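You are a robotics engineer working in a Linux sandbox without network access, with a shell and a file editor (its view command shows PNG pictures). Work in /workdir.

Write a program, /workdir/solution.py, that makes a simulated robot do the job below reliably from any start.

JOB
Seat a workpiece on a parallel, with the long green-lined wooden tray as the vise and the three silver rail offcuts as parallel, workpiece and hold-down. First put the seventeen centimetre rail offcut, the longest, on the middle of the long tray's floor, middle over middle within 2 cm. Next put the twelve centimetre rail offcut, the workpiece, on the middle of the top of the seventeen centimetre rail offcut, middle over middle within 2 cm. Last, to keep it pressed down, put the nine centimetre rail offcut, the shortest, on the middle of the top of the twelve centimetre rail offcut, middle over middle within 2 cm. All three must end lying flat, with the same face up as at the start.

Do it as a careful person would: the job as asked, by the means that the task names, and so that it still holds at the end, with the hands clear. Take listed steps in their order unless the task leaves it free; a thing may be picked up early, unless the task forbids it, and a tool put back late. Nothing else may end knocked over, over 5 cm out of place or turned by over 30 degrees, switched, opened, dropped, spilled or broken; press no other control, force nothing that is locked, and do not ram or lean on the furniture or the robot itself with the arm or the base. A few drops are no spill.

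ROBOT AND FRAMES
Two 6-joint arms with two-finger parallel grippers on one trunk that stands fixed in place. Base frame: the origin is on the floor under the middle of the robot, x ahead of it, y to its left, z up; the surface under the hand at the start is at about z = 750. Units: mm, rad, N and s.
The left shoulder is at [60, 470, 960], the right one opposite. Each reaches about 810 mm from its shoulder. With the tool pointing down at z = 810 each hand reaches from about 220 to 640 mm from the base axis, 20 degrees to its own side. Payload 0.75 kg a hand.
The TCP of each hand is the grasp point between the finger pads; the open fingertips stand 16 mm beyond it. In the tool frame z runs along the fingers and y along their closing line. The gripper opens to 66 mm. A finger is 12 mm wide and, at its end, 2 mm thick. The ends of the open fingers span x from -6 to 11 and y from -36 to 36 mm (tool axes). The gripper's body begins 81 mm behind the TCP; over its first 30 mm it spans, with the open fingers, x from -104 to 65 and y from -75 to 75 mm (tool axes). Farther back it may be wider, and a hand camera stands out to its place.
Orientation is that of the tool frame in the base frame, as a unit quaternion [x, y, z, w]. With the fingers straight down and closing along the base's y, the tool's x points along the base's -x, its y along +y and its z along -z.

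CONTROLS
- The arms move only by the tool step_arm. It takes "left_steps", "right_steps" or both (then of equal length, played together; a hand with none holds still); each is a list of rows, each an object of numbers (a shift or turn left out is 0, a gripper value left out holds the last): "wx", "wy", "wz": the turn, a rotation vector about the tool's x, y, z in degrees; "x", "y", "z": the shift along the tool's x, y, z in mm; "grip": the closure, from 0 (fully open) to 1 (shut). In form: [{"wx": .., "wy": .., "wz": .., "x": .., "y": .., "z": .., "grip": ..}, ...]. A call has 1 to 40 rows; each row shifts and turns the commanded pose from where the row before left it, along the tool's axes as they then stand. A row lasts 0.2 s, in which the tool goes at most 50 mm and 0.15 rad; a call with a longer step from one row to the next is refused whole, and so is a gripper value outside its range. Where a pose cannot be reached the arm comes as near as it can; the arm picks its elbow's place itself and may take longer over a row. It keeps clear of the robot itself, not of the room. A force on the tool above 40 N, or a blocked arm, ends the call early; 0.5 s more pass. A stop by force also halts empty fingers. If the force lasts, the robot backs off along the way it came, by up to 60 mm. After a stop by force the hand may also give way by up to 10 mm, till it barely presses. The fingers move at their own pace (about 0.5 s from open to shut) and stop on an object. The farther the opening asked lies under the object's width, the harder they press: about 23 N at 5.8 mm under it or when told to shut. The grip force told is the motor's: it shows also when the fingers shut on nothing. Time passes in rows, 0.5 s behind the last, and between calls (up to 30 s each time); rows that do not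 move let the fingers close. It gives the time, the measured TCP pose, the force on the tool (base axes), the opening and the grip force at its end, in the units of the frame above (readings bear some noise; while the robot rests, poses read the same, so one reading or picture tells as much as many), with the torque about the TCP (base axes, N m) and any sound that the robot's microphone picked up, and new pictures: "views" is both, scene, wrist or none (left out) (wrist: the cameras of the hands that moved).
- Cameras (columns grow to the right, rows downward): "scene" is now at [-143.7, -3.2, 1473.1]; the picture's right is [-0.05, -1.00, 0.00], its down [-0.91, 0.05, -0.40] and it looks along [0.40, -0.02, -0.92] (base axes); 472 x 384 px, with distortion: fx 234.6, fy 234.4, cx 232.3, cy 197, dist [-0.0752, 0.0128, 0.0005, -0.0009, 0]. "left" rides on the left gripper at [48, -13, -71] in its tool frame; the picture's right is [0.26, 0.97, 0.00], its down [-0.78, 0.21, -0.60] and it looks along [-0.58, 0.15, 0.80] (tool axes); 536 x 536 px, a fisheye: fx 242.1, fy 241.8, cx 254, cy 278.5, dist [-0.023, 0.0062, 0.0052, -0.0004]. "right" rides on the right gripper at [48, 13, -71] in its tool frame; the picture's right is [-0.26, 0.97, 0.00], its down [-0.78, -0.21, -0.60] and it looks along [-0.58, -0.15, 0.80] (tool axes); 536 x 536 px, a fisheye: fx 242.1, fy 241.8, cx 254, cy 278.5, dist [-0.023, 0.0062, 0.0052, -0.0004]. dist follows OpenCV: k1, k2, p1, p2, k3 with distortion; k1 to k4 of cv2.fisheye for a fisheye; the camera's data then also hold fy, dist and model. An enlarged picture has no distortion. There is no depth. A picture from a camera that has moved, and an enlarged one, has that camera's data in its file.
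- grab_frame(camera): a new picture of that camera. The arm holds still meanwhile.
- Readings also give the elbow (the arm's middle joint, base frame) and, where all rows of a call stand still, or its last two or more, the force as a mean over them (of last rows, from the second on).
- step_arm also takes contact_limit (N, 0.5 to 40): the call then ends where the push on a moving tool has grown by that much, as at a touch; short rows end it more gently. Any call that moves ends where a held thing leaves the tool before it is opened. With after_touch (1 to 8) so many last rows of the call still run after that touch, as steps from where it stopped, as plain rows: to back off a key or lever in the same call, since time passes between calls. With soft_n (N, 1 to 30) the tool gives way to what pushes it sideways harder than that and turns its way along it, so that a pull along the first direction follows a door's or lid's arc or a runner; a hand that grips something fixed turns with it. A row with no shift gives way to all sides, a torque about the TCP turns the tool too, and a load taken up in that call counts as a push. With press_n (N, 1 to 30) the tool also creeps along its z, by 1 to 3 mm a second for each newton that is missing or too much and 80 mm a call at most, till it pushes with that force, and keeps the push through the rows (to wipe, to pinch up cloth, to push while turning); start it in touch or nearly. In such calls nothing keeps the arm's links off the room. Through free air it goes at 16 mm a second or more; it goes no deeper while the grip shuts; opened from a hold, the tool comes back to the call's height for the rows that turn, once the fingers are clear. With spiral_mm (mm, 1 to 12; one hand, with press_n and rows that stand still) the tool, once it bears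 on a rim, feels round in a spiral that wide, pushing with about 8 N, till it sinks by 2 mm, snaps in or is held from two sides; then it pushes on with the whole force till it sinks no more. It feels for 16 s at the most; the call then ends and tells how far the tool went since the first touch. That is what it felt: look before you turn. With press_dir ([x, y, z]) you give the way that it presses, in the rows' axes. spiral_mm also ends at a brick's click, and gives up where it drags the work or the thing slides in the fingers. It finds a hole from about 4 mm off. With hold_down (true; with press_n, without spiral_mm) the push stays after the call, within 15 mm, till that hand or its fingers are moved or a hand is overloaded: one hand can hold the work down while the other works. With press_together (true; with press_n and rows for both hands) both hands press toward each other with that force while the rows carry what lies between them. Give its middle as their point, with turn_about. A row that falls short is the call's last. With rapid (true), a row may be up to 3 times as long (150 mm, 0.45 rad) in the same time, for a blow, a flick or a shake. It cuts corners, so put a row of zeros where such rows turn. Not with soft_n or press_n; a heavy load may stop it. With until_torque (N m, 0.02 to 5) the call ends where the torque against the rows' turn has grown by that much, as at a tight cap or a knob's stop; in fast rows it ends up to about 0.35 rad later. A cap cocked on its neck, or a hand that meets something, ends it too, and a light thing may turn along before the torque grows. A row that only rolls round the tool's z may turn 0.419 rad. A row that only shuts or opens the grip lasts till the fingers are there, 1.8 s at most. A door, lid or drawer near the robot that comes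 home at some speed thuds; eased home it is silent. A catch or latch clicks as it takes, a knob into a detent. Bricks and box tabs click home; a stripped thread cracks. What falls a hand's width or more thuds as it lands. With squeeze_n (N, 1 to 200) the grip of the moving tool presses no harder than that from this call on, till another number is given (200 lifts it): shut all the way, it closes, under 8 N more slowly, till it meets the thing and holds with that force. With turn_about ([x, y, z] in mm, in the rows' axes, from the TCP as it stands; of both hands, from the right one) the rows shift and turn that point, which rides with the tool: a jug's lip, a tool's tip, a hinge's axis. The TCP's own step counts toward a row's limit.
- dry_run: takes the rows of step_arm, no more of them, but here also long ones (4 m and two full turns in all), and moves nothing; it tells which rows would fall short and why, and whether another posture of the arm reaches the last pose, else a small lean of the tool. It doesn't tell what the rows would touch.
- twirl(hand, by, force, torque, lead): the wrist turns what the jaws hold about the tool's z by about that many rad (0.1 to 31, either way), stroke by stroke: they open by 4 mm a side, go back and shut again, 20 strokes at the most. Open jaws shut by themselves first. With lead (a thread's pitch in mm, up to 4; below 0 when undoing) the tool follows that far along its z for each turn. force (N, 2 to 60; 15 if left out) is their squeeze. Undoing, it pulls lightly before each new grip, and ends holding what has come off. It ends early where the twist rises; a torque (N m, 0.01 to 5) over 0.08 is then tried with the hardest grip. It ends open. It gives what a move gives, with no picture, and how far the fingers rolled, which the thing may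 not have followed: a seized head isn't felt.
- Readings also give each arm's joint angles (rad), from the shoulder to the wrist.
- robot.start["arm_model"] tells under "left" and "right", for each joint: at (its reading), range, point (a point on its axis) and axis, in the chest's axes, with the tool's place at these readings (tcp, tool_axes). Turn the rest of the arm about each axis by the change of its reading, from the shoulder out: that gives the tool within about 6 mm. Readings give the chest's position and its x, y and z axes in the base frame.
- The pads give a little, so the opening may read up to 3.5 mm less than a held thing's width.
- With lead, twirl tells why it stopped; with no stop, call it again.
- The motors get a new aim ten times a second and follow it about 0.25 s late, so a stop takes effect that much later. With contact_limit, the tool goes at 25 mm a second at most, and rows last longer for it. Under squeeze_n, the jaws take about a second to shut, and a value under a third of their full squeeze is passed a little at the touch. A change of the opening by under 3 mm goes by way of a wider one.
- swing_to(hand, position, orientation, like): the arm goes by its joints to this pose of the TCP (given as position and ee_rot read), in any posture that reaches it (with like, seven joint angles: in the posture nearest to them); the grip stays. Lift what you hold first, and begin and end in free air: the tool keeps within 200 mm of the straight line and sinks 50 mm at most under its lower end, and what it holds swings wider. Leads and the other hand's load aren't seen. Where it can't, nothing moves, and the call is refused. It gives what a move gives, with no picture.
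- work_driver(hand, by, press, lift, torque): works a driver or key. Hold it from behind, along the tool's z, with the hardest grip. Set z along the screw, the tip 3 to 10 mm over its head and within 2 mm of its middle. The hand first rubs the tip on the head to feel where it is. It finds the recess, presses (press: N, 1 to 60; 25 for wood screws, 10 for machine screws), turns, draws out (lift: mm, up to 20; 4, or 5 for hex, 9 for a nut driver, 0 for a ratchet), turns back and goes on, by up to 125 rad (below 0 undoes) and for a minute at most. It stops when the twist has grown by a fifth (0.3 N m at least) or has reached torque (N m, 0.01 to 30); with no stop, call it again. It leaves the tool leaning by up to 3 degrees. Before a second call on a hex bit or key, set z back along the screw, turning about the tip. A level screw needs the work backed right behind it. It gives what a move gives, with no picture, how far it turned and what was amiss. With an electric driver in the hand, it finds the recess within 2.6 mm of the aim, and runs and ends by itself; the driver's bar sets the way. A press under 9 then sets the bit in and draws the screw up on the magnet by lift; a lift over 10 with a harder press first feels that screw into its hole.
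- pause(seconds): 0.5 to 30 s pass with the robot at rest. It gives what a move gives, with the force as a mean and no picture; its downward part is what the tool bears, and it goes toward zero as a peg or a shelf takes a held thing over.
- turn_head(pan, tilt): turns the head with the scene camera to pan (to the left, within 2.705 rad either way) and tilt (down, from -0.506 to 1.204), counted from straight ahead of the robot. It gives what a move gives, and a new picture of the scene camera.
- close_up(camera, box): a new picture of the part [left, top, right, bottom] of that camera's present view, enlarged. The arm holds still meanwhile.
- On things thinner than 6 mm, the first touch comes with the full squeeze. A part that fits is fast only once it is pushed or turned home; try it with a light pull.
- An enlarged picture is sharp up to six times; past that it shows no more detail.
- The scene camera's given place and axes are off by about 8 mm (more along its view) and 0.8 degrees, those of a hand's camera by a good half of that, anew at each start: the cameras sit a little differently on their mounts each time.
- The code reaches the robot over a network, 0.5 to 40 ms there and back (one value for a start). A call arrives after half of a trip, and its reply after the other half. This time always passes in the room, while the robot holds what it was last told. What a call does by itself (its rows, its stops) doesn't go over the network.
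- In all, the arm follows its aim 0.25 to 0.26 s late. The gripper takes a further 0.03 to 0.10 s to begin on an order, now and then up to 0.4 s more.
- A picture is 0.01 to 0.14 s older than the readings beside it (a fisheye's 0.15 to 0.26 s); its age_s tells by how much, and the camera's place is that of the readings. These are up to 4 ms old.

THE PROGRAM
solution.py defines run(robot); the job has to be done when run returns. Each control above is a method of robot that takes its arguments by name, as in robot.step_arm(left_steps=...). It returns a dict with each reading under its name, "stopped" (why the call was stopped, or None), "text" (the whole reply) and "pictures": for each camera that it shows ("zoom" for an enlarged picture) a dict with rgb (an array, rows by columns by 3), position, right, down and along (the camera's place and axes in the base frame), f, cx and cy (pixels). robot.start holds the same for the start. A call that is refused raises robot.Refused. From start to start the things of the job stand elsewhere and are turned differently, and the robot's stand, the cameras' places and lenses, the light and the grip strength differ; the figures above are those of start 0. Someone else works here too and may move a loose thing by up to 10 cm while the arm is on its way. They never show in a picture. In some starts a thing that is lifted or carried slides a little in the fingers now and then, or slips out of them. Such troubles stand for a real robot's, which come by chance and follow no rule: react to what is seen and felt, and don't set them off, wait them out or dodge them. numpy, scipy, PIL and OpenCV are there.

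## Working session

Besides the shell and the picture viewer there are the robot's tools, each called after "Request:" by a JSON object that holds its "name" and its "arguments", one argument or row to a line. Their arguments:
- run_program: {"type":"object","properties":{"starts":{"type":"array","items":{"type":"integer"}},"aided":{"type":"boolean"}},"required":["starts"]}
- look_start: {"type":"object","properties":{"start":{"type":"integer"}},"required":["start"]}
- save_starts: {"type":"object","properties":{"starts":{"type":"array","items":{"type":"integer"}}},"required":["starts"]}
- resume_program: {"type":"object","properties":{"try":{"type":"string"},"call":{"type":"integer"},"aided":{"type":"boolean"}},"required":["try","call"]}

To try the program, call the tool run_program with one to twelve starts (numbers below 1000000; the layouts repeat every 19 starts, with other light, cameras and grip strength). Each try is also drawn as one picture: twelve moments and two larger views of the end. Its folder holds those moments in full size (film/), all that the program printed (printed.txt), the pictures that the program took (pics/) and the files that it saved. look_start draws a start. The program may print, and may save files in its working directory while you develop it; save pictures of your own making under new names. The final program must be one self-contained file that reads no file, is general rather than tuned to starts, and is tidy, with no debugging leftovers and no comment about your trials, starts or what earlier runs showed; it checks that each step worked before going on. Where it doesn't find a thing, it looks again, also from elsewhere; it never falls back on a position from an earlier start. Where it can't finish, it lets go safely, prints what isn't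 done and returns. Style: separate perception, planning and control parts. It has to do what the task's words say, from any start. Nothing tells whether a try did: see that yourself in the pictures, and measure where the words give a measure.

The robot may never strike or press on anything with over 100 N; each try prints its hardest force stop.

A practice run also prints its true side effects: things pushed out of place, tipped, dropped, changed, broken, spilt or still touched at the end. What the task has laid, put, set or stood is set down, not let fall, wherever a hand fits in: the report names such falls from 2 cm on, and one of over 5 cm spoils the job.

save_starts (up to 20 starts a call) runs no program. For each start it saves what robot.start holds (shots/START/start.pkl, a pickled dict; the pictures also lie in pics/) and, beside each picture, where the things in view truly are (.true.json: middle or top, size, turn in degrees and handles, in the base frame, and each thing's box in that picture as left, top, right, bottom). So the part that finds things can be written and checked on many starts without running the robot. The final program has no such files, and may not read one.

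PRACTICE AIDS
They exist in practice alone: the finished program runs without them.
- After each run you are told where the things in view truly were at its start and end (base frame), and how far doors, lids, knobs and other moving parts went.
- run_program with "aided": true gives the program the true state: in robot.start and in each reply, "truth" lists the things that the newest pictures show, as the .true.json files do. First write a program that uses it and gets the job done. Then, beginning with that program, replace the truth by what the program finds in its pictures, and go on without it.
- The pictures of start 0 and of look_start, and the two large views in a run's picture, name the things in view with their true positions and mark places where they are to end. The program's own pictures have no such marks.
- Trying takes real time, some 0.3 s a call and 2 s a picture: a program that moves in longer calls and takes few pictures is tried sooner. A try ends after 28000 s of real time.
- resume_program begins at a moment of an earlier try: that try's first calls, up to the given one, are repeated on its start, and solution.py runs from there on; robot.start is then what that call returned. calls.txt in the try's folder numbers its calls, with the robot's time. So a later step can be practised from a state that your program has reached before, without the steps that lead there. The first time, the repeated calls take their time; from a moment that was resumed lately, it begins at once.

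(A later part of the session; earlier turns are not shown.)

```bash
cd /workdir/dev && wc -l p*.py harness.py && cat p0_head.py && cat p1_perc.py
```

```text
  109 p0_head.py
  435 p1_perc.py
  237 p2_plan.py
  599 p3_ctrl.py
    8 pa.py
    5 pb.py
   24 probe1.py
   86 harness.py
 1503 total
"""Seat a workpiece on a parallel: stack three rail offcuts in the middle of the long tray.

The head camera finds the tray and the rails roughly. The hand cameras then fit models of
them to the edges in their pictures and guide each grasp and each set-down.

Lengths are mm and angles rad. A pose is a 4x4 matrix. A rail's frame lies in its middle and
the tray's in the middle of its floor, each with x along its length and z up.
"""
from dataclasses import dataclass, replace
from itertools import islice, product

import cv2
import numpy as np
from scipy.ndimage import gaussian_filter1d, maximum_filter1d
from scipy.optimize import least_squares
from scipy.spatial.transform import Rotation

LENGTHS = (170, 120, 90)            # the rails, from the bottom of the stack up
SIDE = 25.0                         # a rail's width and height
HALF = SIDE / 2
SLOT = 3.6                          # half the width of the slot in each face of a rail
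TABLE_Z = 750.0
FLOOR_Z = 755.0                     # the tray's floor
FLOOR_HALF = (117.0, 57.0)
TRAY_HALF = (125.0, 65.0)
RIM = 11.0                          # the rim's height over the floor
JAW_MAX = 66.0
DEG = np.pi / 180
FLIP = np.diag([-1.0, -1.0, 1.0, 1.0])   # a rail or the tray, end for end


class Trouble(Exception):
    """A step did not work; the text tells what was seen or felt."""


# ----------------------------------------------------------------------------- geometry

def make_pose(position=(0, 0, 0), turn=(0, 0, 0)):
    """The pose of a position and a rotation vector."""
    pose = np.eye(4)
    pose[:3, :3] = cv2.Rodrigues(np.array(turn, float))[0]
    pose[:3, 3] = position
    return pose


def level_pose(position, heading):
    return make_pose(position, (0, 0, heading))


def inverse(pose):
    result = np.eye(4)
    result[:3, :3] = pose[:3, :3].T
    result[:3, 3] = -pose[:3, :3].T @ pose[:3, 3]
    return result


def carry(pose, points):
    """Points given in the frame of the pose, in the outer frame."""
    return np.asarray(points, float) @ pose[:3, :3].T + pose[:3, 3]


def raised(pose, height):
    return make_pose((0, 0, height)) @ pose


def heading_of(pose):
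    return np.arctan2(pose[1, 0], pose[0, 0])


def tilt_of(pose):
    return np.arccos(np.clip(pose[2, 2], -1, 1))


def levelled(pose):
    return level_pose(pose[:3, 3], heading_of(pose))


def aligned(pose, other):
    """The pose or its end-for-end twin, whichever points more like the other pose."""
    return pose if pose[:3, 0] @ other[:3, 0] >= 0 else pose @ FLIP


def turn_between(start, goal):
    """The rotation vector, in the outer frame, that turns start into goal."""
    return Rotation.from_matrix(goal[:3, :3] @ start[:3, :3].T).as_rotvec()


def distance(one, other):
    """The horizontal distance of two poses."""
    return float(np.hypot(*(one[:2, 3] - other[:2, 3])))


def straight_path(start, goal, step, turn_step):
    """Evenly spaced poses after start, up to and with goal."""
    shift, turn = goal[:3, 3] - start[:3, 3], turn_between(start, goal)
    count = max(1, int(np.ceil(max(np.linalg.norm(shift) / step,
                                   np.linalg.norm(turn) / turn_step))))
    path = []
    for part in np.arange(1, count + 1) / count:
        pose = make_pose(turn=turn * part) @ start
        pose[:3, 3] = start[:3, 3] + shift * part
        path.append(pose)
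    return path


def grid(*axes):
    """All combinations of the values, one in each row."""
    return np.array(list(product(*axes)), float)


# --------------------------------------------------------------------------- perception

# Outline of a fingertip as the hand camera sees it: tool x, distance behind the pad, tool z.
FINGER_OUTLINE = np.array([(-5.6, 0, -8.0), (-1.3, 0, 16.0), (8.0, 0, 16.0),
                           (8.0, 2.8, 16.0), (13.3, 11.8, -8.0)])
FISHEYE_RADIUS = 262                # px; a hand camera's picture is dark beyond
FAINTEST_EDGE = 0.05                # step in log brightness that still counts as an edge
FAINTEST_LINING = 0.09              # step to the tray's green; a wall's shade stays below it
BARE_SLOPE = 0.025                  # log brightness per mm; grain and gloss stay below it


@dataclass
class Play:
    """How a rail may lie off the pose at which it is expected, and what proves it there."""
    offsets: np.ndarray             # the shifts and turns that are tried
    slack: tuple                    # how far beyond them it may be off: along, up, and in pitch
    ends: int                       # how many of its ends must show
    least_merit: float


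LYING = Play(grid(np.linspace(-20, 20, 15), np.linspace(-9, 9, 15), np.linspace(-9, 9, 7),
                  [0], [0], np.linspace(-3, 3, 3) * DEG), (20, 8, 6 * DEG), 1, 0.78)
GRIPPED = Play(grid([0], np.linspace(-3, 3, 7), np.linspace(-10, 4, 8),
                    [0], np.linspace(-15, 15, 11) * DEG, [0]), (0.5, 8, 6 * DEG), 0, 0.7)
STACKED = Play(grid(np.linspace(-12, 12, 13), np.linspace(-7, 7, 15), [0],
                    [0], [0], np.linspace(-6, 6, 7) * DEG), (20, 1, 0.3 * DEG), 1, 0.85)


def sample(image, pixels):
    """The image's values at these pixels, which may come in any shape."""
    flat = pixels.reshape(-1, 2).astype(np.float32)
    padded = np.resize(flat, (-(-len(flat) // 1024), 1024, 2))
    values = cv2.remap(image, padded, None, cv2.INTER_LINEAR, borderMode=cv2.BORDER_REPLICATE)
    layers = image.shape[2:]
    return values.reshape(-1, *layers)[:len(flat)].reshape(pixels.shape[:-1] + layers)


class View:
    """A picture with its lens and its camera's pose."""

    def __init__(self, picture):
        axes = np.column_stack([picture["right"], picture["down"], picture["along"]])
        self.pose = make_pose(picture["position"], Rotation.from_matrix(axes).as_rotvec())
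        self.focal = np.array([picture["f"], picture.get("fy", picture["f"])])
        self.centre = np.array([picture["cx"], picture["cy"]])
        self.fisheye = picture.get("model") == "fisheye"
        self.dist = np.array(picture.get("dist", np.zeros(5)), float)
        colours = cv2.GaussianBlur(np.asarray(picture["rgb"], np.float32), (0, 0), 0.9)
        self.red, self.green, self.blue = cv2.split(np.log(colours + 12))
        self.light = np.log(colours.min(axis=2) + 12)      # silver outshines any colour here
        self.colour = np.ptp([self.red, self.green, self.blue], axis=0)
        self.outline = np.dstack([self.light, -0.5 * self.light, -self.colour])   # on any ground
        self.clear = np.zeros_like(self.light)      # 1 where nothing hides the table
        self.clear[2:-2, 2:-2] = 1
        if self.fisheye:
            rows, columns = np.indices(self.light.shape)
            outside = np.hypot(columns - self.centre[0], rows - self.centre[1]) > FISHEYE_RADIUS
            self.clear[outside] = 0

    def project(self, points):
        """The pixels of points in the base frame."""
        local = (np.asarray(points, float) - self.pose[:3, 3]) @ self.pose[:3, :3]
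        if self.fisheye:
            radius = np.hypot(local[..., 0], local[..., 1]) + 1e-9
            angle = np.arctan2(radius, local[..., 2])
            flat = local[..., :2] * (angle * self._stretch(angle) / radius)[..., None]
        else:
            flat = local[..., :2] / np.maximum(local[..., 2:], 1.0)
            square = (flat ** 2).sum(axis=-1, keepdims=True)
            flat = flat * (1 + self.dist[0] * square + self.dist[1] * square ** 2)
        return flat * self.focal + self.centre

    def _stretch(self, angle):
        return np.polyval([*self.dist[3::-1], 1], np.minimum(angle, 1.3) ** 2)

    def sees(self, pixels):
        return sample(self.clear, pixels) > 0.99

    def hide(self, corners):
        """Marks the convex body with these corners as standing in the way of the view."""
        share = np.linspace(0, 1, 8)[:, None, None, None]
        pixels = self.project(share * corners[:, None] + (1 - share) * corners[None])
        hull = cv2.convexHull(pixels.reshape(-1, 2).astype(np.int32))
        cv2.fillConvexPoly(self.clear, hull, 0)
        cv2.polylines(self.clear, [hull], True, 0, 5)

    def plan_pixels(self, frame, xs, ys):
        """The pixels of a grid in the frame's xy plane, with x down the rows."""
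        x, y = np.meshgrid(xs, ys, indexing="ij")
        return self.project(carry(frame, np.stack([x, y, np.zeros_like(x)], axis=-1)))


@dataclass
class Edges:
    """Points on a thing's straight edges, in its own frame."""
    points: np.ndarray
    along: np.ndarray
    rising: np.ndarray              # across the edge, toward its side of higher values
    group: np.ndarray

    @staticmethod
    def of(lines, spacing):
        """Samples lines given as (start, end, rising, group)."""
        rows = []
        for start, end, rising, group in lines:
            start, end = np.array(start, float), np.array(end, float)
            length = np.linalg.norm(end - start)
            count = max(4, int(length / spacing))
            rows += [(start + (end - start) * (i + 0.5) / count, (end - start) / length,
                      rising, group) for i in range(count)]
        return Edges(*map(np.array, zip(*rows)))

    def in_view(self, view, pose):
        """Each point's pixel, its edge's normal in the picture, and pixels per mm across it."""
        pixels = view.project(carry(pose, self.points))
        tangent = view.project(carry(pose, self.points + self.along)) - pixels
        normal = tangent[:, ::-1] * (1, -1) / np.linalg.norm(tangent, axis=1, keepdims=True)
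        scale = ((view.project(carry(pose, self.points + self.rising)) - pixels) * normal).sum(1)
        return pixels, normal * np.sign(scale)[:, None], np.abs(scale)


@dataclass
class Fit:
    pose: np.ndarray
    support: dict                   # per group of edges, the share of points borne out
    shown: dict                     # per group of edges, the share of points in view


def rail_edges(length, spacing=4.0):
    """The borders of the two bright bands on top of a rail."""
    end = length / 2
    lines = []
    for side in (-1, 1):
        for y, rising, group in ((HALF, -1, "side"), (SLOT, 1, "slot")):
            lines.append(((2 - end, side * y, HALF), (end - 2, side * y, HALF),
                          (0, side * rising, 0), group))
        for x, group in ((-end, "back"), (end, "front")):
            lines.append(((x, side * (SLOT + 1), HALF), (x, side * (HALF - 1), HALF),
                          (-np.sign(x), 0, 0), group))
    return Edges.of(lines, spacing)


def tray_edges(eye):
    """The border of the green as seen from eye (tray frame): a wall's foot, or the rim's top."""
    lines = []
    for axis, side in product((0, 1), (-1, 1)):
        outward, along = np.eye(3)[axis] * side, np.eye(3)[1 - axis]
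        middle = outward * FLOOR_HALF[axis]
        if eye @ outward > FLOOR_HALF[axis]:
            middle[2] = RIM - 1
        reach = along * (FLOOR_HALF[1 - axis] - 8)
        lines.append((middle - reach, middle + reach, -outward, ("end", "side")[axis]))
    return Edges.of(lines, 3.0)


def finger_outline(width, side):
    x, behind, z = FINGER_OUTLINE.T
    return np.column_stack([x, side * (width / 2 + behind), z])


def finger_edges(width):
    lines = []
    for side in (-1, 1):
        heel, far, near, outer, back = finger_outline(width, side)
        lines += [(heel, far, (-1, 0, 0), side), (far, near, (0, -side, 0), side),
                  (outer, back, (1, 0, 0), side)]
    return Edges.of(lines, 1.2)


def hide_fingers(view, tool, width):
    for side in (-1, 1):
        heel, far, near, outer, back = finger_outline(width, side)
        roots = [far + 3 * (heel - far), outer + 3 * (back - outer) + (8, 0, 0)]
        view.hide(carry(tool, [far, near, outer, *roots]))


def hide_rail(view, rail, length):
    view.hide(carry(rail, grid((-length / 2, length / 2), (-HALF, HALF), (-HALF, HALF))))


def nearest_edges(image, pixels, normal, reach):
    """How far along its normal (px) each pixel's edge lies, and how strong it is there."""
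    steps = np.arange(-reach.max() - 1.5, reach.max() + 1.6, 0.5)
    line = pixels[:, None] + normal[:, None] * steps[:, None]
    beside = (normal[:, ::-1] * (1.2, -1.2))[:, None]
    profile = sum(sample(image, line + k * beside) for k in (-1, 0, 1)) / 3
    rise, steps = np.atleast_3d(profile[:, 4:] - profile[:, :-4]).max(axis=2), steps[2:-2]
    weight = np.clip(1 - 0.5 * (steps / reach[:, None]) ** 2, 0, 1)
    weight[np.abs(steps) > reach[:, None]] = 0
    peak = (rise[:, 1:-1] >= rise[:, :-2]) & (rise[:, 1:-1] > rise[:, 2:])
    merit = (np.sqrt(np.maximum(rise, 0)) * weight)[:, 1:-1] * peak
    rows, best = np.arange(len(pixels)), merit.argmax(axis=1)
    before, at, after = (rise[rows, best + k] for k in range(3))
    fraction = np.clip(0.5 * (after - before) / np.maximum(2 * at - before - after, 1e-6), -1, 1)
    return steps[best + 1] + 0.5 * fraction, np.where(merit[rows, best] > 0, at, 0)


def fit_edges(view, image, edges, guess, spread, reaches, faintest=FAINTEST_EDGE):
    """Moves a model from its guessed pose onto the edges of the image.

    spread tells how far the guess may be off along and about the model's own axes, reaches
    how far (mm) from the model edges are sought in each round.
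    """
    spread, state, pose = np.array(spread, float), np.zeros(6), guess

    def pose_at(values):
        return guess @ make_pose(*np.split(values * spread, 2))

    def misfit(values):
        off = ((view.project(carry(pose_at(values), edges.points[used])) - aim) * across).sum(1)
        return np.concatenate([off * np.sqrt(weight), values * 1.5])

    for reach in reaches:
        pixels, normal, scale = edges.in_view(view, pose)
        span = np.clip(reach * scale, 2.0, 30.0)
        offset, strength = nearest_edges(image, pixels, normal, span)
        used = view.sees(pixels) & (strength > faintest)
        if used.sum() < 12:
            break
        aim, across = (pixels + normal * offset[:, None])[used], normal[used]
        weight = np.ones(used.sum())
        for _ in range(3):
            state = least_squares(misfit, state, method="lm", max_nfev=30).x
            off = misfit(state)[:-6] / np.sqrt(weight)
            weight = 1 / (1 + (off / (0.3 * span[used])) ** 2) ** 2
        pose = pose_at(state)
    pixels, normal, scale = edges.in_view(view, pose)
    offset, strength = nearest_edges(image, pixels, normal, np.clip(1.5 * scale, 2.5, 30.0))
    shown = view.sees(pixels)
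    good = shown & (strength > faintest) & (np.abs(offset) < np.maximum(1.2, 0.8 * scale))
    groups = {name: edges.group == name for name in set(edges.group.tolist())}
    support = {name: good[of].sum() / max(shown[of].sum(), 1) for name, of in groups.items()}
    return Fit(pose, support, {name: shown[of].mean() for name, of in groups.items()})


def best_match(view, image, edges, guess, offsets):
    """The guess, shifted and turned by that offset which best puts the model on edges."""
    poses = np.array([guess @ make_pose(offset[:3], offset[3:]) for offset in offsets])
    smooth = cv2.GaussianBlur(image, (0, 0), 1.5)
    sizes = {name: (edges.group == name).sum() for name in set(edges.group.tolist())}
    weight = np.array([sizes[name] ** -0.5 for name in edges.group.tolist()])
    normal = edges.in_view(view, guess)[1]
    pixels = view.project(np.einsum("kij,nj->kni", poses[:, :3, :3], edges.points)
                          + poses[:, None, :3, 3])
    rise = sample(smooth, pixels + 2 * normal) - sample(smooth, pixels - 2 * normal)
    merit = np.tanh(np.atleast_3d(rise).max(axis=2) / 0.2) * view.sees(pixels)
    return poses[(merit @ weight).argmax()]


def see_fingers(view, tool, width):
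    """The tool's pose that puts the fingertips where the picture shows them, or None."""
    edges = finger_edges(width)
    offsets = grid(range(-12, 13), range(-10, 11), range(-10, 13, 2), [0], [0], [0])
    guess = best_match(view, view.green, edges, tool, offsets)
    fit = fit_edges(view, view.green, edges, guess, (4, 4, 4, *[0.3 * DEG] * 3), (2, 1.5, 1))
    return fit.pose if min(fit.support.values()) > 0.6 else None


def guess_tray(view, middle, reach):
    """The level pose for which most green-to-wood borders around middle vote."""
    step = 2.0
    ticks = np.arange(-reach, reach + step, step)
    pixels = view.plan_pixels(make_pose((*middle, FLOOR_Z)), ticks, ticks)
    greenness = np.minimum(view.green - view.red, view.green - view.blue)
    green = cv2.GaussianBlur((sample(greenness, pixels) > 0.17).astype(np.float32), (0, 0), 1.5)
    wood = (sample(view.red - view.blue, pixels) > 0.2) & view.sees(pixels)
    slope = np.stack(np.gradient(green), axis=-1)
    border = (np.abs(green - 0.5) < 0.2) & (cv2.dilate(wood.astype(np.uint8), np.ones((5, 5))) > 0)
    points = ticks[np.argwhere(border)]
    inward = slope[border] / (np.linalg.norm(slope[border], axis=1, keepdims=True) + 1e-9)
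    best, best_votes = None, 60
    for heading in np.arange(0, np.pi, 1.5 * DEG):
        axes = level_pose((0, 0, 0), heading)[:2, :2]
        local, facing = points @ axes, inward @ axes
        place, votes, among = np.zeros(2), 0, np.ones(len(points), bool)
        for axis in (1, 0):
            voters = among & (np.abs(facing[:, axis]) > 0.96)
            asked = local[voters, axis] + np.sign(facing[voters, axis]) * FLOOR_HALF[axis]
            tally = np.histogram(asked, np.append(ticks, ticks[-1] + step) - step / 2)[0]
            tally = gaussian_filter1d(tally.astype(float), 2.5) * 2.5 * np.sqrt(2 * np.pi)
            place[axis], votes = ticks[tally.argmax()], votes + tally.max()
            among = np.abs(local[:, axis] - place[axis]) < FLOOR_HALF[axis]
        if votes > best_votes:
            best, best_votes = level_pose((*(middle + axes @ place), FLOOR_Z), heading), votes
    return best


def fit_tray(view, guess, slack, reaches, needs_end=True):
    """The tray's pose near the guess, or None. slack: how far height and tilt may be off.

    The stack may hide much of one side; the ends then make up for it.
    """
    edges = tray_edges(carry(inverse(guess), view.pose[:3, 3]))
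    spread = 30 if needs_end else 0.5, 30, slack[0], slack[1], slack[1], 10 * DEG
    fit = fit_edges(view, view.green - view.red, edges, guess, spread, reaches, FAINTEST_LINING)
    ends = fit.support["end"] * fit.shown["end"]
    sides = fit.shown["side"] > 0.15 and fit.support["side"] > 0.65 - ends / 5
    return fit.pose if sides and (ends > 0.06 or not needs_end and fit.shown["end"] < 0.15) else None


def find_tray(view, middle, reach, slack):
    guess = guess_tray(view, np.array(middle, float), reach)
    return None if guess is None else fit_tray(view, guess, slack, (15, 10, 6, 3, 2))


def stripe_evidence(plan):
    """Per cell of a plan (1 mm cells), how much the row around it looks like a rail's top."""
    rise = np.tanh(gaussian_filter1d(plan, 1.0, axis=1, order=1) / 0.05)
    up, down = maximum_filter1d(rise, 3, axis=1), maximum_filter1d(-rise, 3, axis=1)
    outer = np.minimum(np.roll(up, 12, axis=1), np.roll(down, -12, axis=1))
    slot = np.minimum(np.roll(down, 3, axis=1), np.roll(up, -3, axis=1))
    return 0.55 * outer + 0.45 * slot


def stripe_candidates(view, middle, z, reach, most=8):
    """Level poses, in the plane at height z, of places that look like part of a rail's top."""
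    ticks = np.arange(-reach, reach + 1.0)
    pixels = view.plan_pixels(make_pose((*middle, z)), ticks, ticks)
    grey = (view.sees(pixels) & (sample(view.colour, pixels) < 0.4)).astype(np.float32)
    plan = np.dstack([sample(view.light, pixels), cv2.blur(grey, (15, 15))])
    size, found = int(2.83 * reach) | 1, []
    for heading in np.arange(0, np.pi, 4 * DEG):
        axes = level_pose((0, 0, 0), heading)[:2, :2]
        back = np.column_stack([axes[::-1, ::-1], reach - axes[::-1].sum(axis=1) * (size // 2)])
        turned = cv2.warpAffine(plan, back, (size, size),
                                flags=cv2.INTER_LINEAR | cv2.WARP_INVERSE_MAP)
        merit = stripe_evidence(cv2.blur(turned[..., 0], (1, 9))) * (turned[..., 1] > 0.8)
        merit = cv2.blur(merit, (1, 70))
        for cell in np.argwhere((merit > 0.5) & (merit == cv2.dilate(merit, np.ones((41, 9))))):
            place = middle + axes @ (cell - size // 2)
            found.append((merit[tuple(cell)], level_pose((*place, z), heading)))
    kept = []
    for _, pose in sorted(found, key=lambda entry: -entry[0]):
        offsets = (np.abs(carry(inverse(other), pose[:3, 3])) for other in kept)
        if len(kept) < most and not any(x < 45 and y < 6 for x, y, _ in offsets):
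            kept.append(pose)
    return kept


def slide_to_ends(view, stripe, length, scales):
    """The pose of a rail of this length on a stripe; it may look smaller or larger by scales."""
    best, best_merit = None, -np.inf
    xs, ys = np.arange(-220, 221.0), np.arange(-18, 19.0)
    bands = (np.abs(ys) > SLOT + 1) & (np.abs(ys) < HALF - 1)
    for turn in np.arange(-4, 4.1, 1.0) * DEG:
        frame = stripe @ level_pose((0, 0, 0), turn)
        plan = sample(view.light, view.plan_pixels(frame, xs, ys))
        total = np.cumsum(stripe_evidence(cv2.blur(plan, (1, 3)))[:, len(ys) // 2])
        rise = np.tanh(gaussian_filter1d(plan[:, bands].mean(axis=1), 1.2, order=1) / 0.08)
        for span in sorted({round(length * scale) for scale in scales}):
            first = np.arange(len(xs) // 2 - span, len(xs) // 2)
            last = first + span
            beyond = total[first - 3] - total[first - 18] + total[last + 18] - total[last + 3]
            ends = np.maximum(rise, -rise / 2)[first] + np.maximum(-rise, rise / 2)[last]
            merit = 2 * (total[last] - total[first]) / span - beyond / 30 + ends / 2
            if merit.max() > best_merit:
                best_merit, best = merit.max(), frame.copy()
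                top = carry(frame, (xs[first[merit.argmax()]] + span / 2, 0, 0))
                eye = view.pose[:3, 3]
                best[:3, 3] = eye + (top - eye) * length / span - (0, 0, HALF)
    return best


def fit_rail(view, image, guess, length, slack, reaches):
    """Fits a rail near the guess. slack: how far it may be off along, up, and in pitch."""
    along, up, pitch = slack
    return fit_edges(view, image, rail_edges(length), guess,
                     (along, 20, up, 0.1 * DEG, pitch, 10 * DEG), reaches)


def rail_merit(fit, ends):
    """From 0 to 1, how well the picture bears out a rail and so many of its ends."""
    tips = sorted((fit.support[end] * (fit.shown[end] > 0.4) for end in ("back", "front")),
                  reverse=True)[:ends]
    if fit.shown["side"] < 0.2 or min([fit.support["side"], *tips]) < 0.5:
        return 0.0
    lines = 0.6 * fit.support["side"] + 0.4 * fit.support["slot"]
    return 0.75 * lines + 0.25 * np.mean(tips) if tips else lines


def find_rails(view, middle, reach, tops, lengths):
    """The poses, by length, of the rails around middle whose top lies near one of tops."""
    scales = np.arange(0.88, 1.13, 0.04) if view.fisheye else np.arange(0.96, 1.09, 0.03)
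    slack = 20, 8, (6 if view.fisheye else 0.5) * DEG
    candidates = []
    for top in tops:
        stripes = stripe_candidates(view, np.array(middle), top, reach)
        for stripe, length in product(stripes, lengths):
            guess = slide_to_ends(view, stripe, length, scales)
            fit = fit_rail(view, view.outline, guess, length, slack, (4, 3, 2, 1.5))
            candidates.append((rail_merit(fit, ends=2), length, fit.pose))
    found = {}
    for merit, length, pose in sorted(candidates, key=lambda entry: -entry[0]):
        if merit > 0.88 and pose[2, 3] > TABLE_Z - 25:
            found.setdefault(length, pose)
    return found


def track_rail(view, guess, length, play):
    """The pose of a rail that is within this play of the guess, or None."""
    image = view.light if play is STACKED else view.outline
    starts = guess, best_match(view, image, rail_edges(length), guess, play.offsets)
    fits = [fit_rail(view, image, start, length, play.slack, (3, 2, 1.5)) for start in starts]
    fit = max(fits, key=lambda fit: rail_merit(fit, play.ends) + rail_merit(fit, play.ends + 1) / 10)
    return fit.pose if rail_merit(fit, play.ends) > play.least_merit else None


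def find_stacked(view, seat, length):
    """The pose of a rail on this seat, or None.

    From above, the rail below looks much the same; but a fit that may sink goes down to it.
    """
    rail = track_rail(view, seat, length, STACKED)
    if rail is None:
        return None
    free = fit_rail(view, view.light, rail, length, (20, 15, 0.3 * DEG), (4, 3, 2, 1.5))
    return rail if abs(free.pose[2, 3] - seat[2, 3]) < HALF else None


def is_missing(view, rail, length):
    """Whether the view shows that a rail, of which little may be in sight, is not there."""
    fit = fit_edges(view, view.light, rail_edges(length, 1.0), rail,
                    (3, 3, 0.3, 0.1 * DEG, 0.1 * DEG, 0.1 * DEG), (4, 3, 2))
    return fit.shown["side"] * length > 4 and fit.support["side"] + fit.support["slot"] < 1


def is_bare(view, frame, half_length, half_width):
    """Whether no edge of anything crosses this rectangle of the frame's xy plane."""
    pixels = view.plan_pixels(frame, np.arange(-half_length, half_length + 1.0),
                              np.arange(-half_width, half_width + 1.0))
    plans = (cv2.GaussianBlur(sample(channel, pixels), (0, 0), 2)
             for channel in (view.red, view.green, view.blue))
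    steepest = max(np.hypot(*np.gradient(plan)).max() for plan in plans)
    return view.sees(pixels).all() and steepest < BARE_SLOPE
```

```bash
cd /workdir/dev && cat p2_plan.py
```

```text
# ----------------------------------------------------------------------------- planning

PAD = np.array([3.0, 0.0, 6.0])     # the middle of the pads' contact, in the tool frame
DOWN = np.diag([-1.0, 1.0, -1.0, 1.0])   # fingers down, camera looking ahead along x
SHOULDER, ELBOW, WRIST = 1, 2, 4    # places in the list of an arm's six joints
ROOM, LEAST_ROOM = 0.095, 0.06      # that a plan leaves to the joints' stops
PITCHES = np.array([0, 5, 10, 15, 20, 25, 30, -5, -10]) * DEG
LEANS = np.arange(0, 31, 5) * DEG
APPROACH = 110.0                    # the hand comes and goes along its fingers for so long
CARRY_GAP = 22.0                    # between a carried rail and the top of the stack
HOVER_GAP = 11.0                    # under a rail that is being lined up with its seat
LOWEST_CARRY = TABLE_Z + 42 + HALF  # clears the small things on the table
SPOT_GAP = 40.0                     # from the tray's wall to a rail that is laid aside


class Chain:
    """An arm's kinematics, from the model that the robot gives."""

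    def __init__(self, model, chest):
        self.live = [i for i, axis in enumerate(model["axis"]) if any(axis)]
        axes = np.array(model["axis"])[self.live] @ chest[:3, :3].T
        self.axes = axes / np.linalg.norm(axes, axis=1, keepdims=True)
        self.points = carry(chest, np.array(model["point"])[self.live])
        self.rest = np.array(model["at"])[self.live]
        self.low, self.high = np.array(model["range"])[self.live].T
        turn = Rotation.from_matrix(np.array(model["tool_axes"]).T).as_rotvec()
        self.tool = chest @ make_pose(model["tcp"], turn)
        self.shoulder = self.points[SHOULDER]
        self.wrist = carry(inverse(self.tool), self.points[WRIST])
        links = np.diff(self.points[[SHOULDER, ELBOW, WRIST]], axis=0)
        self.span = np.linalg.norm(links, axis=1).sum()

    def _links(self, joints):
        links = [np.eye(4)]
        for axis, point, angle in zip(self.axes, self.points, joints - self.rest):
            step = make_pose(turn=axis * angle)
            step[:3, 3] = point - step[:3, :3] @ point
            links.append(links[-1] @ step)
        return np.array(links[1:])

    def pose(self, joints):
        return self._links(joints)[-1] @ self.tool

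    def solve(self, pose, seed):
        """The joint angles near seed that give this pose, or None."""
        if np.linalg.norm(carry(pose, self.wrist) - self.shoulder) > self.span:
            return None
        joints = np.array(seed, float)
        for _ in range(30):
            links = self._links(joints)
            now = links[-1] @ self.tool
            error = np.concatenate([pose[:3, 3] - now[:3, 3], 200 * turn_between(now, pose)])
            if np.abs(error).max() < 0.02:
                return (joints + np.pi) % (2 * np.pi) - np.pi
            axes = np.einsum("kij,kj->ki", links[:, :3, :3], self.axes)
            points = np.einsum("kij,kj->ki", links[:, :3, :3], self.points) + links[:, :3, 3]
            jacobian = np.hstack([np.cross(axes, now[:3, 3] - points), 200 * axes]).T
            step = np.linalg.lstsq(jacobian, error, rcond=1e-4)[0]
            joints += step * min(1, 0.4 / np.abs(step[:-1]).max(initial=1e-9))
        return None

    def allows(self, joints, room):
        """Whether the joints keep this room to their stops and from being stretched out."""
        return (joints is not None and min(joints[ELBOW] - 0.3, joints[WRIST]) > 5 * room
                and (joints > self.low + room).all() and (joints < self.high - room).all())


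@dataclass
class Plan:
    """How one arm moves a rail from start to goal. The hand faces along the rail's x."""
    arm: "Arm"
    start: np.ndarray
    goal: np.ndarray
    seat: np.ndarray                # where the rail belongs in the end; the goal may be a stop
    room: float                     # that the joints keep to their stops
    pitch: float                    # the fingers point ahead by this much, to reach farther
    lean: float = 0.0               # and aside at the start, to get under the robot's deck
    askew: float = 35 * DEG         # the least angle at which the rail crosses the tray's rim

    @property
    def to_seat(self):
        return distance(self.goal, self.seat) < 1

    def hand(self, rail, back=0.0):
        """The hand's pose that grips this rail's middle, or one so far back from it."""
        grip = make_pose((0, 0, 2.5 + 14 * np.tan(abs(self.lean))), (0, -self.pitch, 0))
        return rail @ grip @ DOWN @ make_pose(-PAD - (0, 0, back))

    @property
    def taken(self):
        """The rail's pose once the fingers, which may lean, have turned it square to them."""
        return self.start @ make_pose(turn=(self.lean, 0, 0))

    def aloft(self, rail):
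        """The pose over this one at which the rail is carried: low, but clear of the stack."""
        level = round((self.seat[2, 3] - FLOOR_Z - HALF) / SIDE)
        axis = np.outer(np.linspace(-0.5, 0.5, 21), (LENGTHS[level], 0, 0))
        local = np.abs(carry(inverse(self.seat) @ rail, axis))
        heights = [LOWEST_CARRY, self.start[2, 3] + CARRY_GAP]
        for below, length in enumerate(LENGTHS[:level]):
            gap = np.hypot(np.maximum(local[:, 0] - length / 2, 0), local[:, 1] / 2).min()
            over = self.seat[2, 3] - (level - below - 1) * SIDE + CARRY_GAP
            heights.append(over - max(gap - HALF, 0))
        return at_height(rail, max(heights))

    def stops(self):
        """The corners of the rail's way, up to one from which the camera sees the tray's end.

        A rail that slips and lands along an edge rolls onto another face. So it crosses the
        rim at an angle, and it comes over the stack lengthwise.
        """
        stops = [self.goal @ make_pose((-20 - 150 * self.pitch, 0, 0))] if self.to_seat else []
        if stops and self.seat[2, 3] > FLOOR_Z + SIDE and distance(self.start, self.seat) > 40:
            stops.insert(0, self.goal @ make_pose((-TRAY_HALF[0] - 25, 0, 0)))
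        stops = stops or [self.goal]
        lifted = levelled(self.taken @ make_pose((0, 0, APPROACH)))
        stops = [lifted, *across_rim(lifted, stops[0], self.seat, self.askew), *stops]
        return [self.aloft(stop) for stop in stops]

    def way(self):
        """The carried rail's poses, close together, through all the stops."""
        stops = self.stops()
        legs = (straight_path(start, goal, 18, 0.08) for start, goal in zip(stops, stops[1:]))
        return [stops[0], *(self.aloft(rail) for leg in legs for rail in leg)]

    def route(self):
        """The hand's poses, from the approach to the retreat."""
        rails = [self.taken, *self.stops(), self.aloft(self.goal), self.goal]
        return [self.hand(self.taken, APPROACH), *map(self.hand, rails),
                self.hand(self.goal, APPROACH)]

    def strain(self):
        """How awkward the arm's postures are on the route; inf if it cannot take them."""
        postures = []
        for hand in self.route():
            postures.append(self.arm.posture(hand, postures[-1] if postures else None, self.room))
            if postures[-1] is None:
                return np.inf
        postures = np.array(postures)
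        if np.abs(np.diff(postures, axis=0)).max() > 0.9 * np.pi:
            return np.inf
        roll = postures[:, -1]
        return (max(6 * self.pitch, -12 * self.pitch) + 1 / postures[:, ELBOW].min()
                + 0.15 * np.abs(roll).max() + 0.2 * np.abs(np.diff(roll)).sum())


def at_height(pose, z):
    return level_pose((*pose[:2, 3], z), heading_of(pose))


def across_rim(start, goal, tray, angle):
    """The pose, if one is needed, that turns a rail across the rim where its way leads in."""
    for pose in straight_path(start, at_height(goal, start[2, 3]), 4, 1):
        local = inverse(tray) @ pose
        inside = TRAY_HALF - np.abs(local[:2, 3])
        if inside.min() > 12:
            break
        if inside.min() > 4:
            wall = inside.argmin()
            nose_in = -np.sign(local[wall, 3] * local[wall, 1])
            lacking = angle - np.arcsin(-np.sign(local[wall, 3]) * local[wall, 0])
            turned = pose @ level_pose((0, 0, 0), nose_in * lacking)
            return [turned] if 0 < lacking < 1.8 * angle else []
    return []


def vantage(arm, point, height):
    """A hand pose from which the camera sees this point, clear of the fingers, or None."""
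    way = np.asarray(point) - arm.chain.shoulder[:2]
    facing = level_pose((*point, TABLE_Z), np.arctan2(way[1], way[0]))
    for pitch in np.arange(0, 51, 5) * DEG:
        hand = facing @ make_pose(turn=(0, -pitch, 0)) @ make_pose((38, 0, height)) @ DOWN
        if arm.posture(hand, room=ROOM) is not None:
            return hand
    return None


def transfers(arms, start, goal, seat, room=ROOM):
    """The ways, easiest first, in which these arms can carry a rail from start to goal."""
    plans = []
    for arm, first, last in product(arms, (start, start @ FLIP), (goal, goal @ FLIP)):
        pitched = (Plan(arm, first, last, seat, room, pitch) for pitch in PITCHES)
        plans += islice((plan for plan in pitched if plan.strain() < np.inf), 1)
    return sorted(plans, key=Plan.strain)


def relays(arm, arms, start, spots, seat, room):
    """The ways, easiest first, to those spots from which one of the arms can reach the seat."""
    pairs = []
    for spot in spots:
        there = transfers([arm], start, spot, seat, room)[:1]
        pairs += product(there, transfers(arms, spot, seat, seat, room)[:1] if there else [])
    return [there for there, onward in sorted(pairs, key=lambda pair: sum(map(Plan.strain, pair)))]


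def first_workable(plans, passed=0):
    """The first plan that keeps clear of the robot, leaning away from it if need be, or None.

    So many plans are passed over and come last.
    """
    plans = list(np.roll(plans[:4], -passed))
    tight = [replace(plan, askew=0.0, lean=-plan.start[0, 1] * angle,
                     pitch=max(plan.pitch - plan.start[0, 0] * angle, PITCHES.min()))
             for angle, plan in product(LEANS, plans)]
    for plan in plans + tight:
        if plan.strain() < np.inf and plan.arm.keeps_clear(plan.route()):
            return plan
    return None


def spots_around_tray():
    """Poses in the tray's frame where a rail might be laid on the table, next to a wall."""
    spots = []
    for quarter, side in product((0, 1), (0, 2)):
        wall = level_pose((0, 0, TABLE_Z + HALF - FLOOR_Z), (quarter + side) * np.pi / 2)
        slides = np.arange(-90, 91, 30) if quarter == 0 else (-30, 0, 30)
        spots += [wall @ make_pose((x, TRAY_HALF[1 - quarter] + SPOT_GAP, 0)) for x in slides]
    return spots


def is_seated(rail, seat):
    """Whether a rail lies flat on its seat, well within the job's 2 cm and safe from tipping."""
    along, across, up = np.abs(carry(inverse(seat), rail[:3, 3]))
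    return along < 13 and across < 6 and up < 7 and tilt_of(rail) < 6 * DEG


def resting(rail):
    """A measured rail, taken as level unless it clearly lies aslant."""
    return levelled(rail) if tilt_of(rail) < 6 * DEG else rail


def misalignment(rail, seat):
    """How far (mm) a rail over its seat is off across it, or in the lie of its ends."""
    local = np.abs(inverse(seat) @ rail)
    return max(local[0, 3] / 2, local[1, 3], 40 * local[1, 0], 30 * local[2, 0])
```

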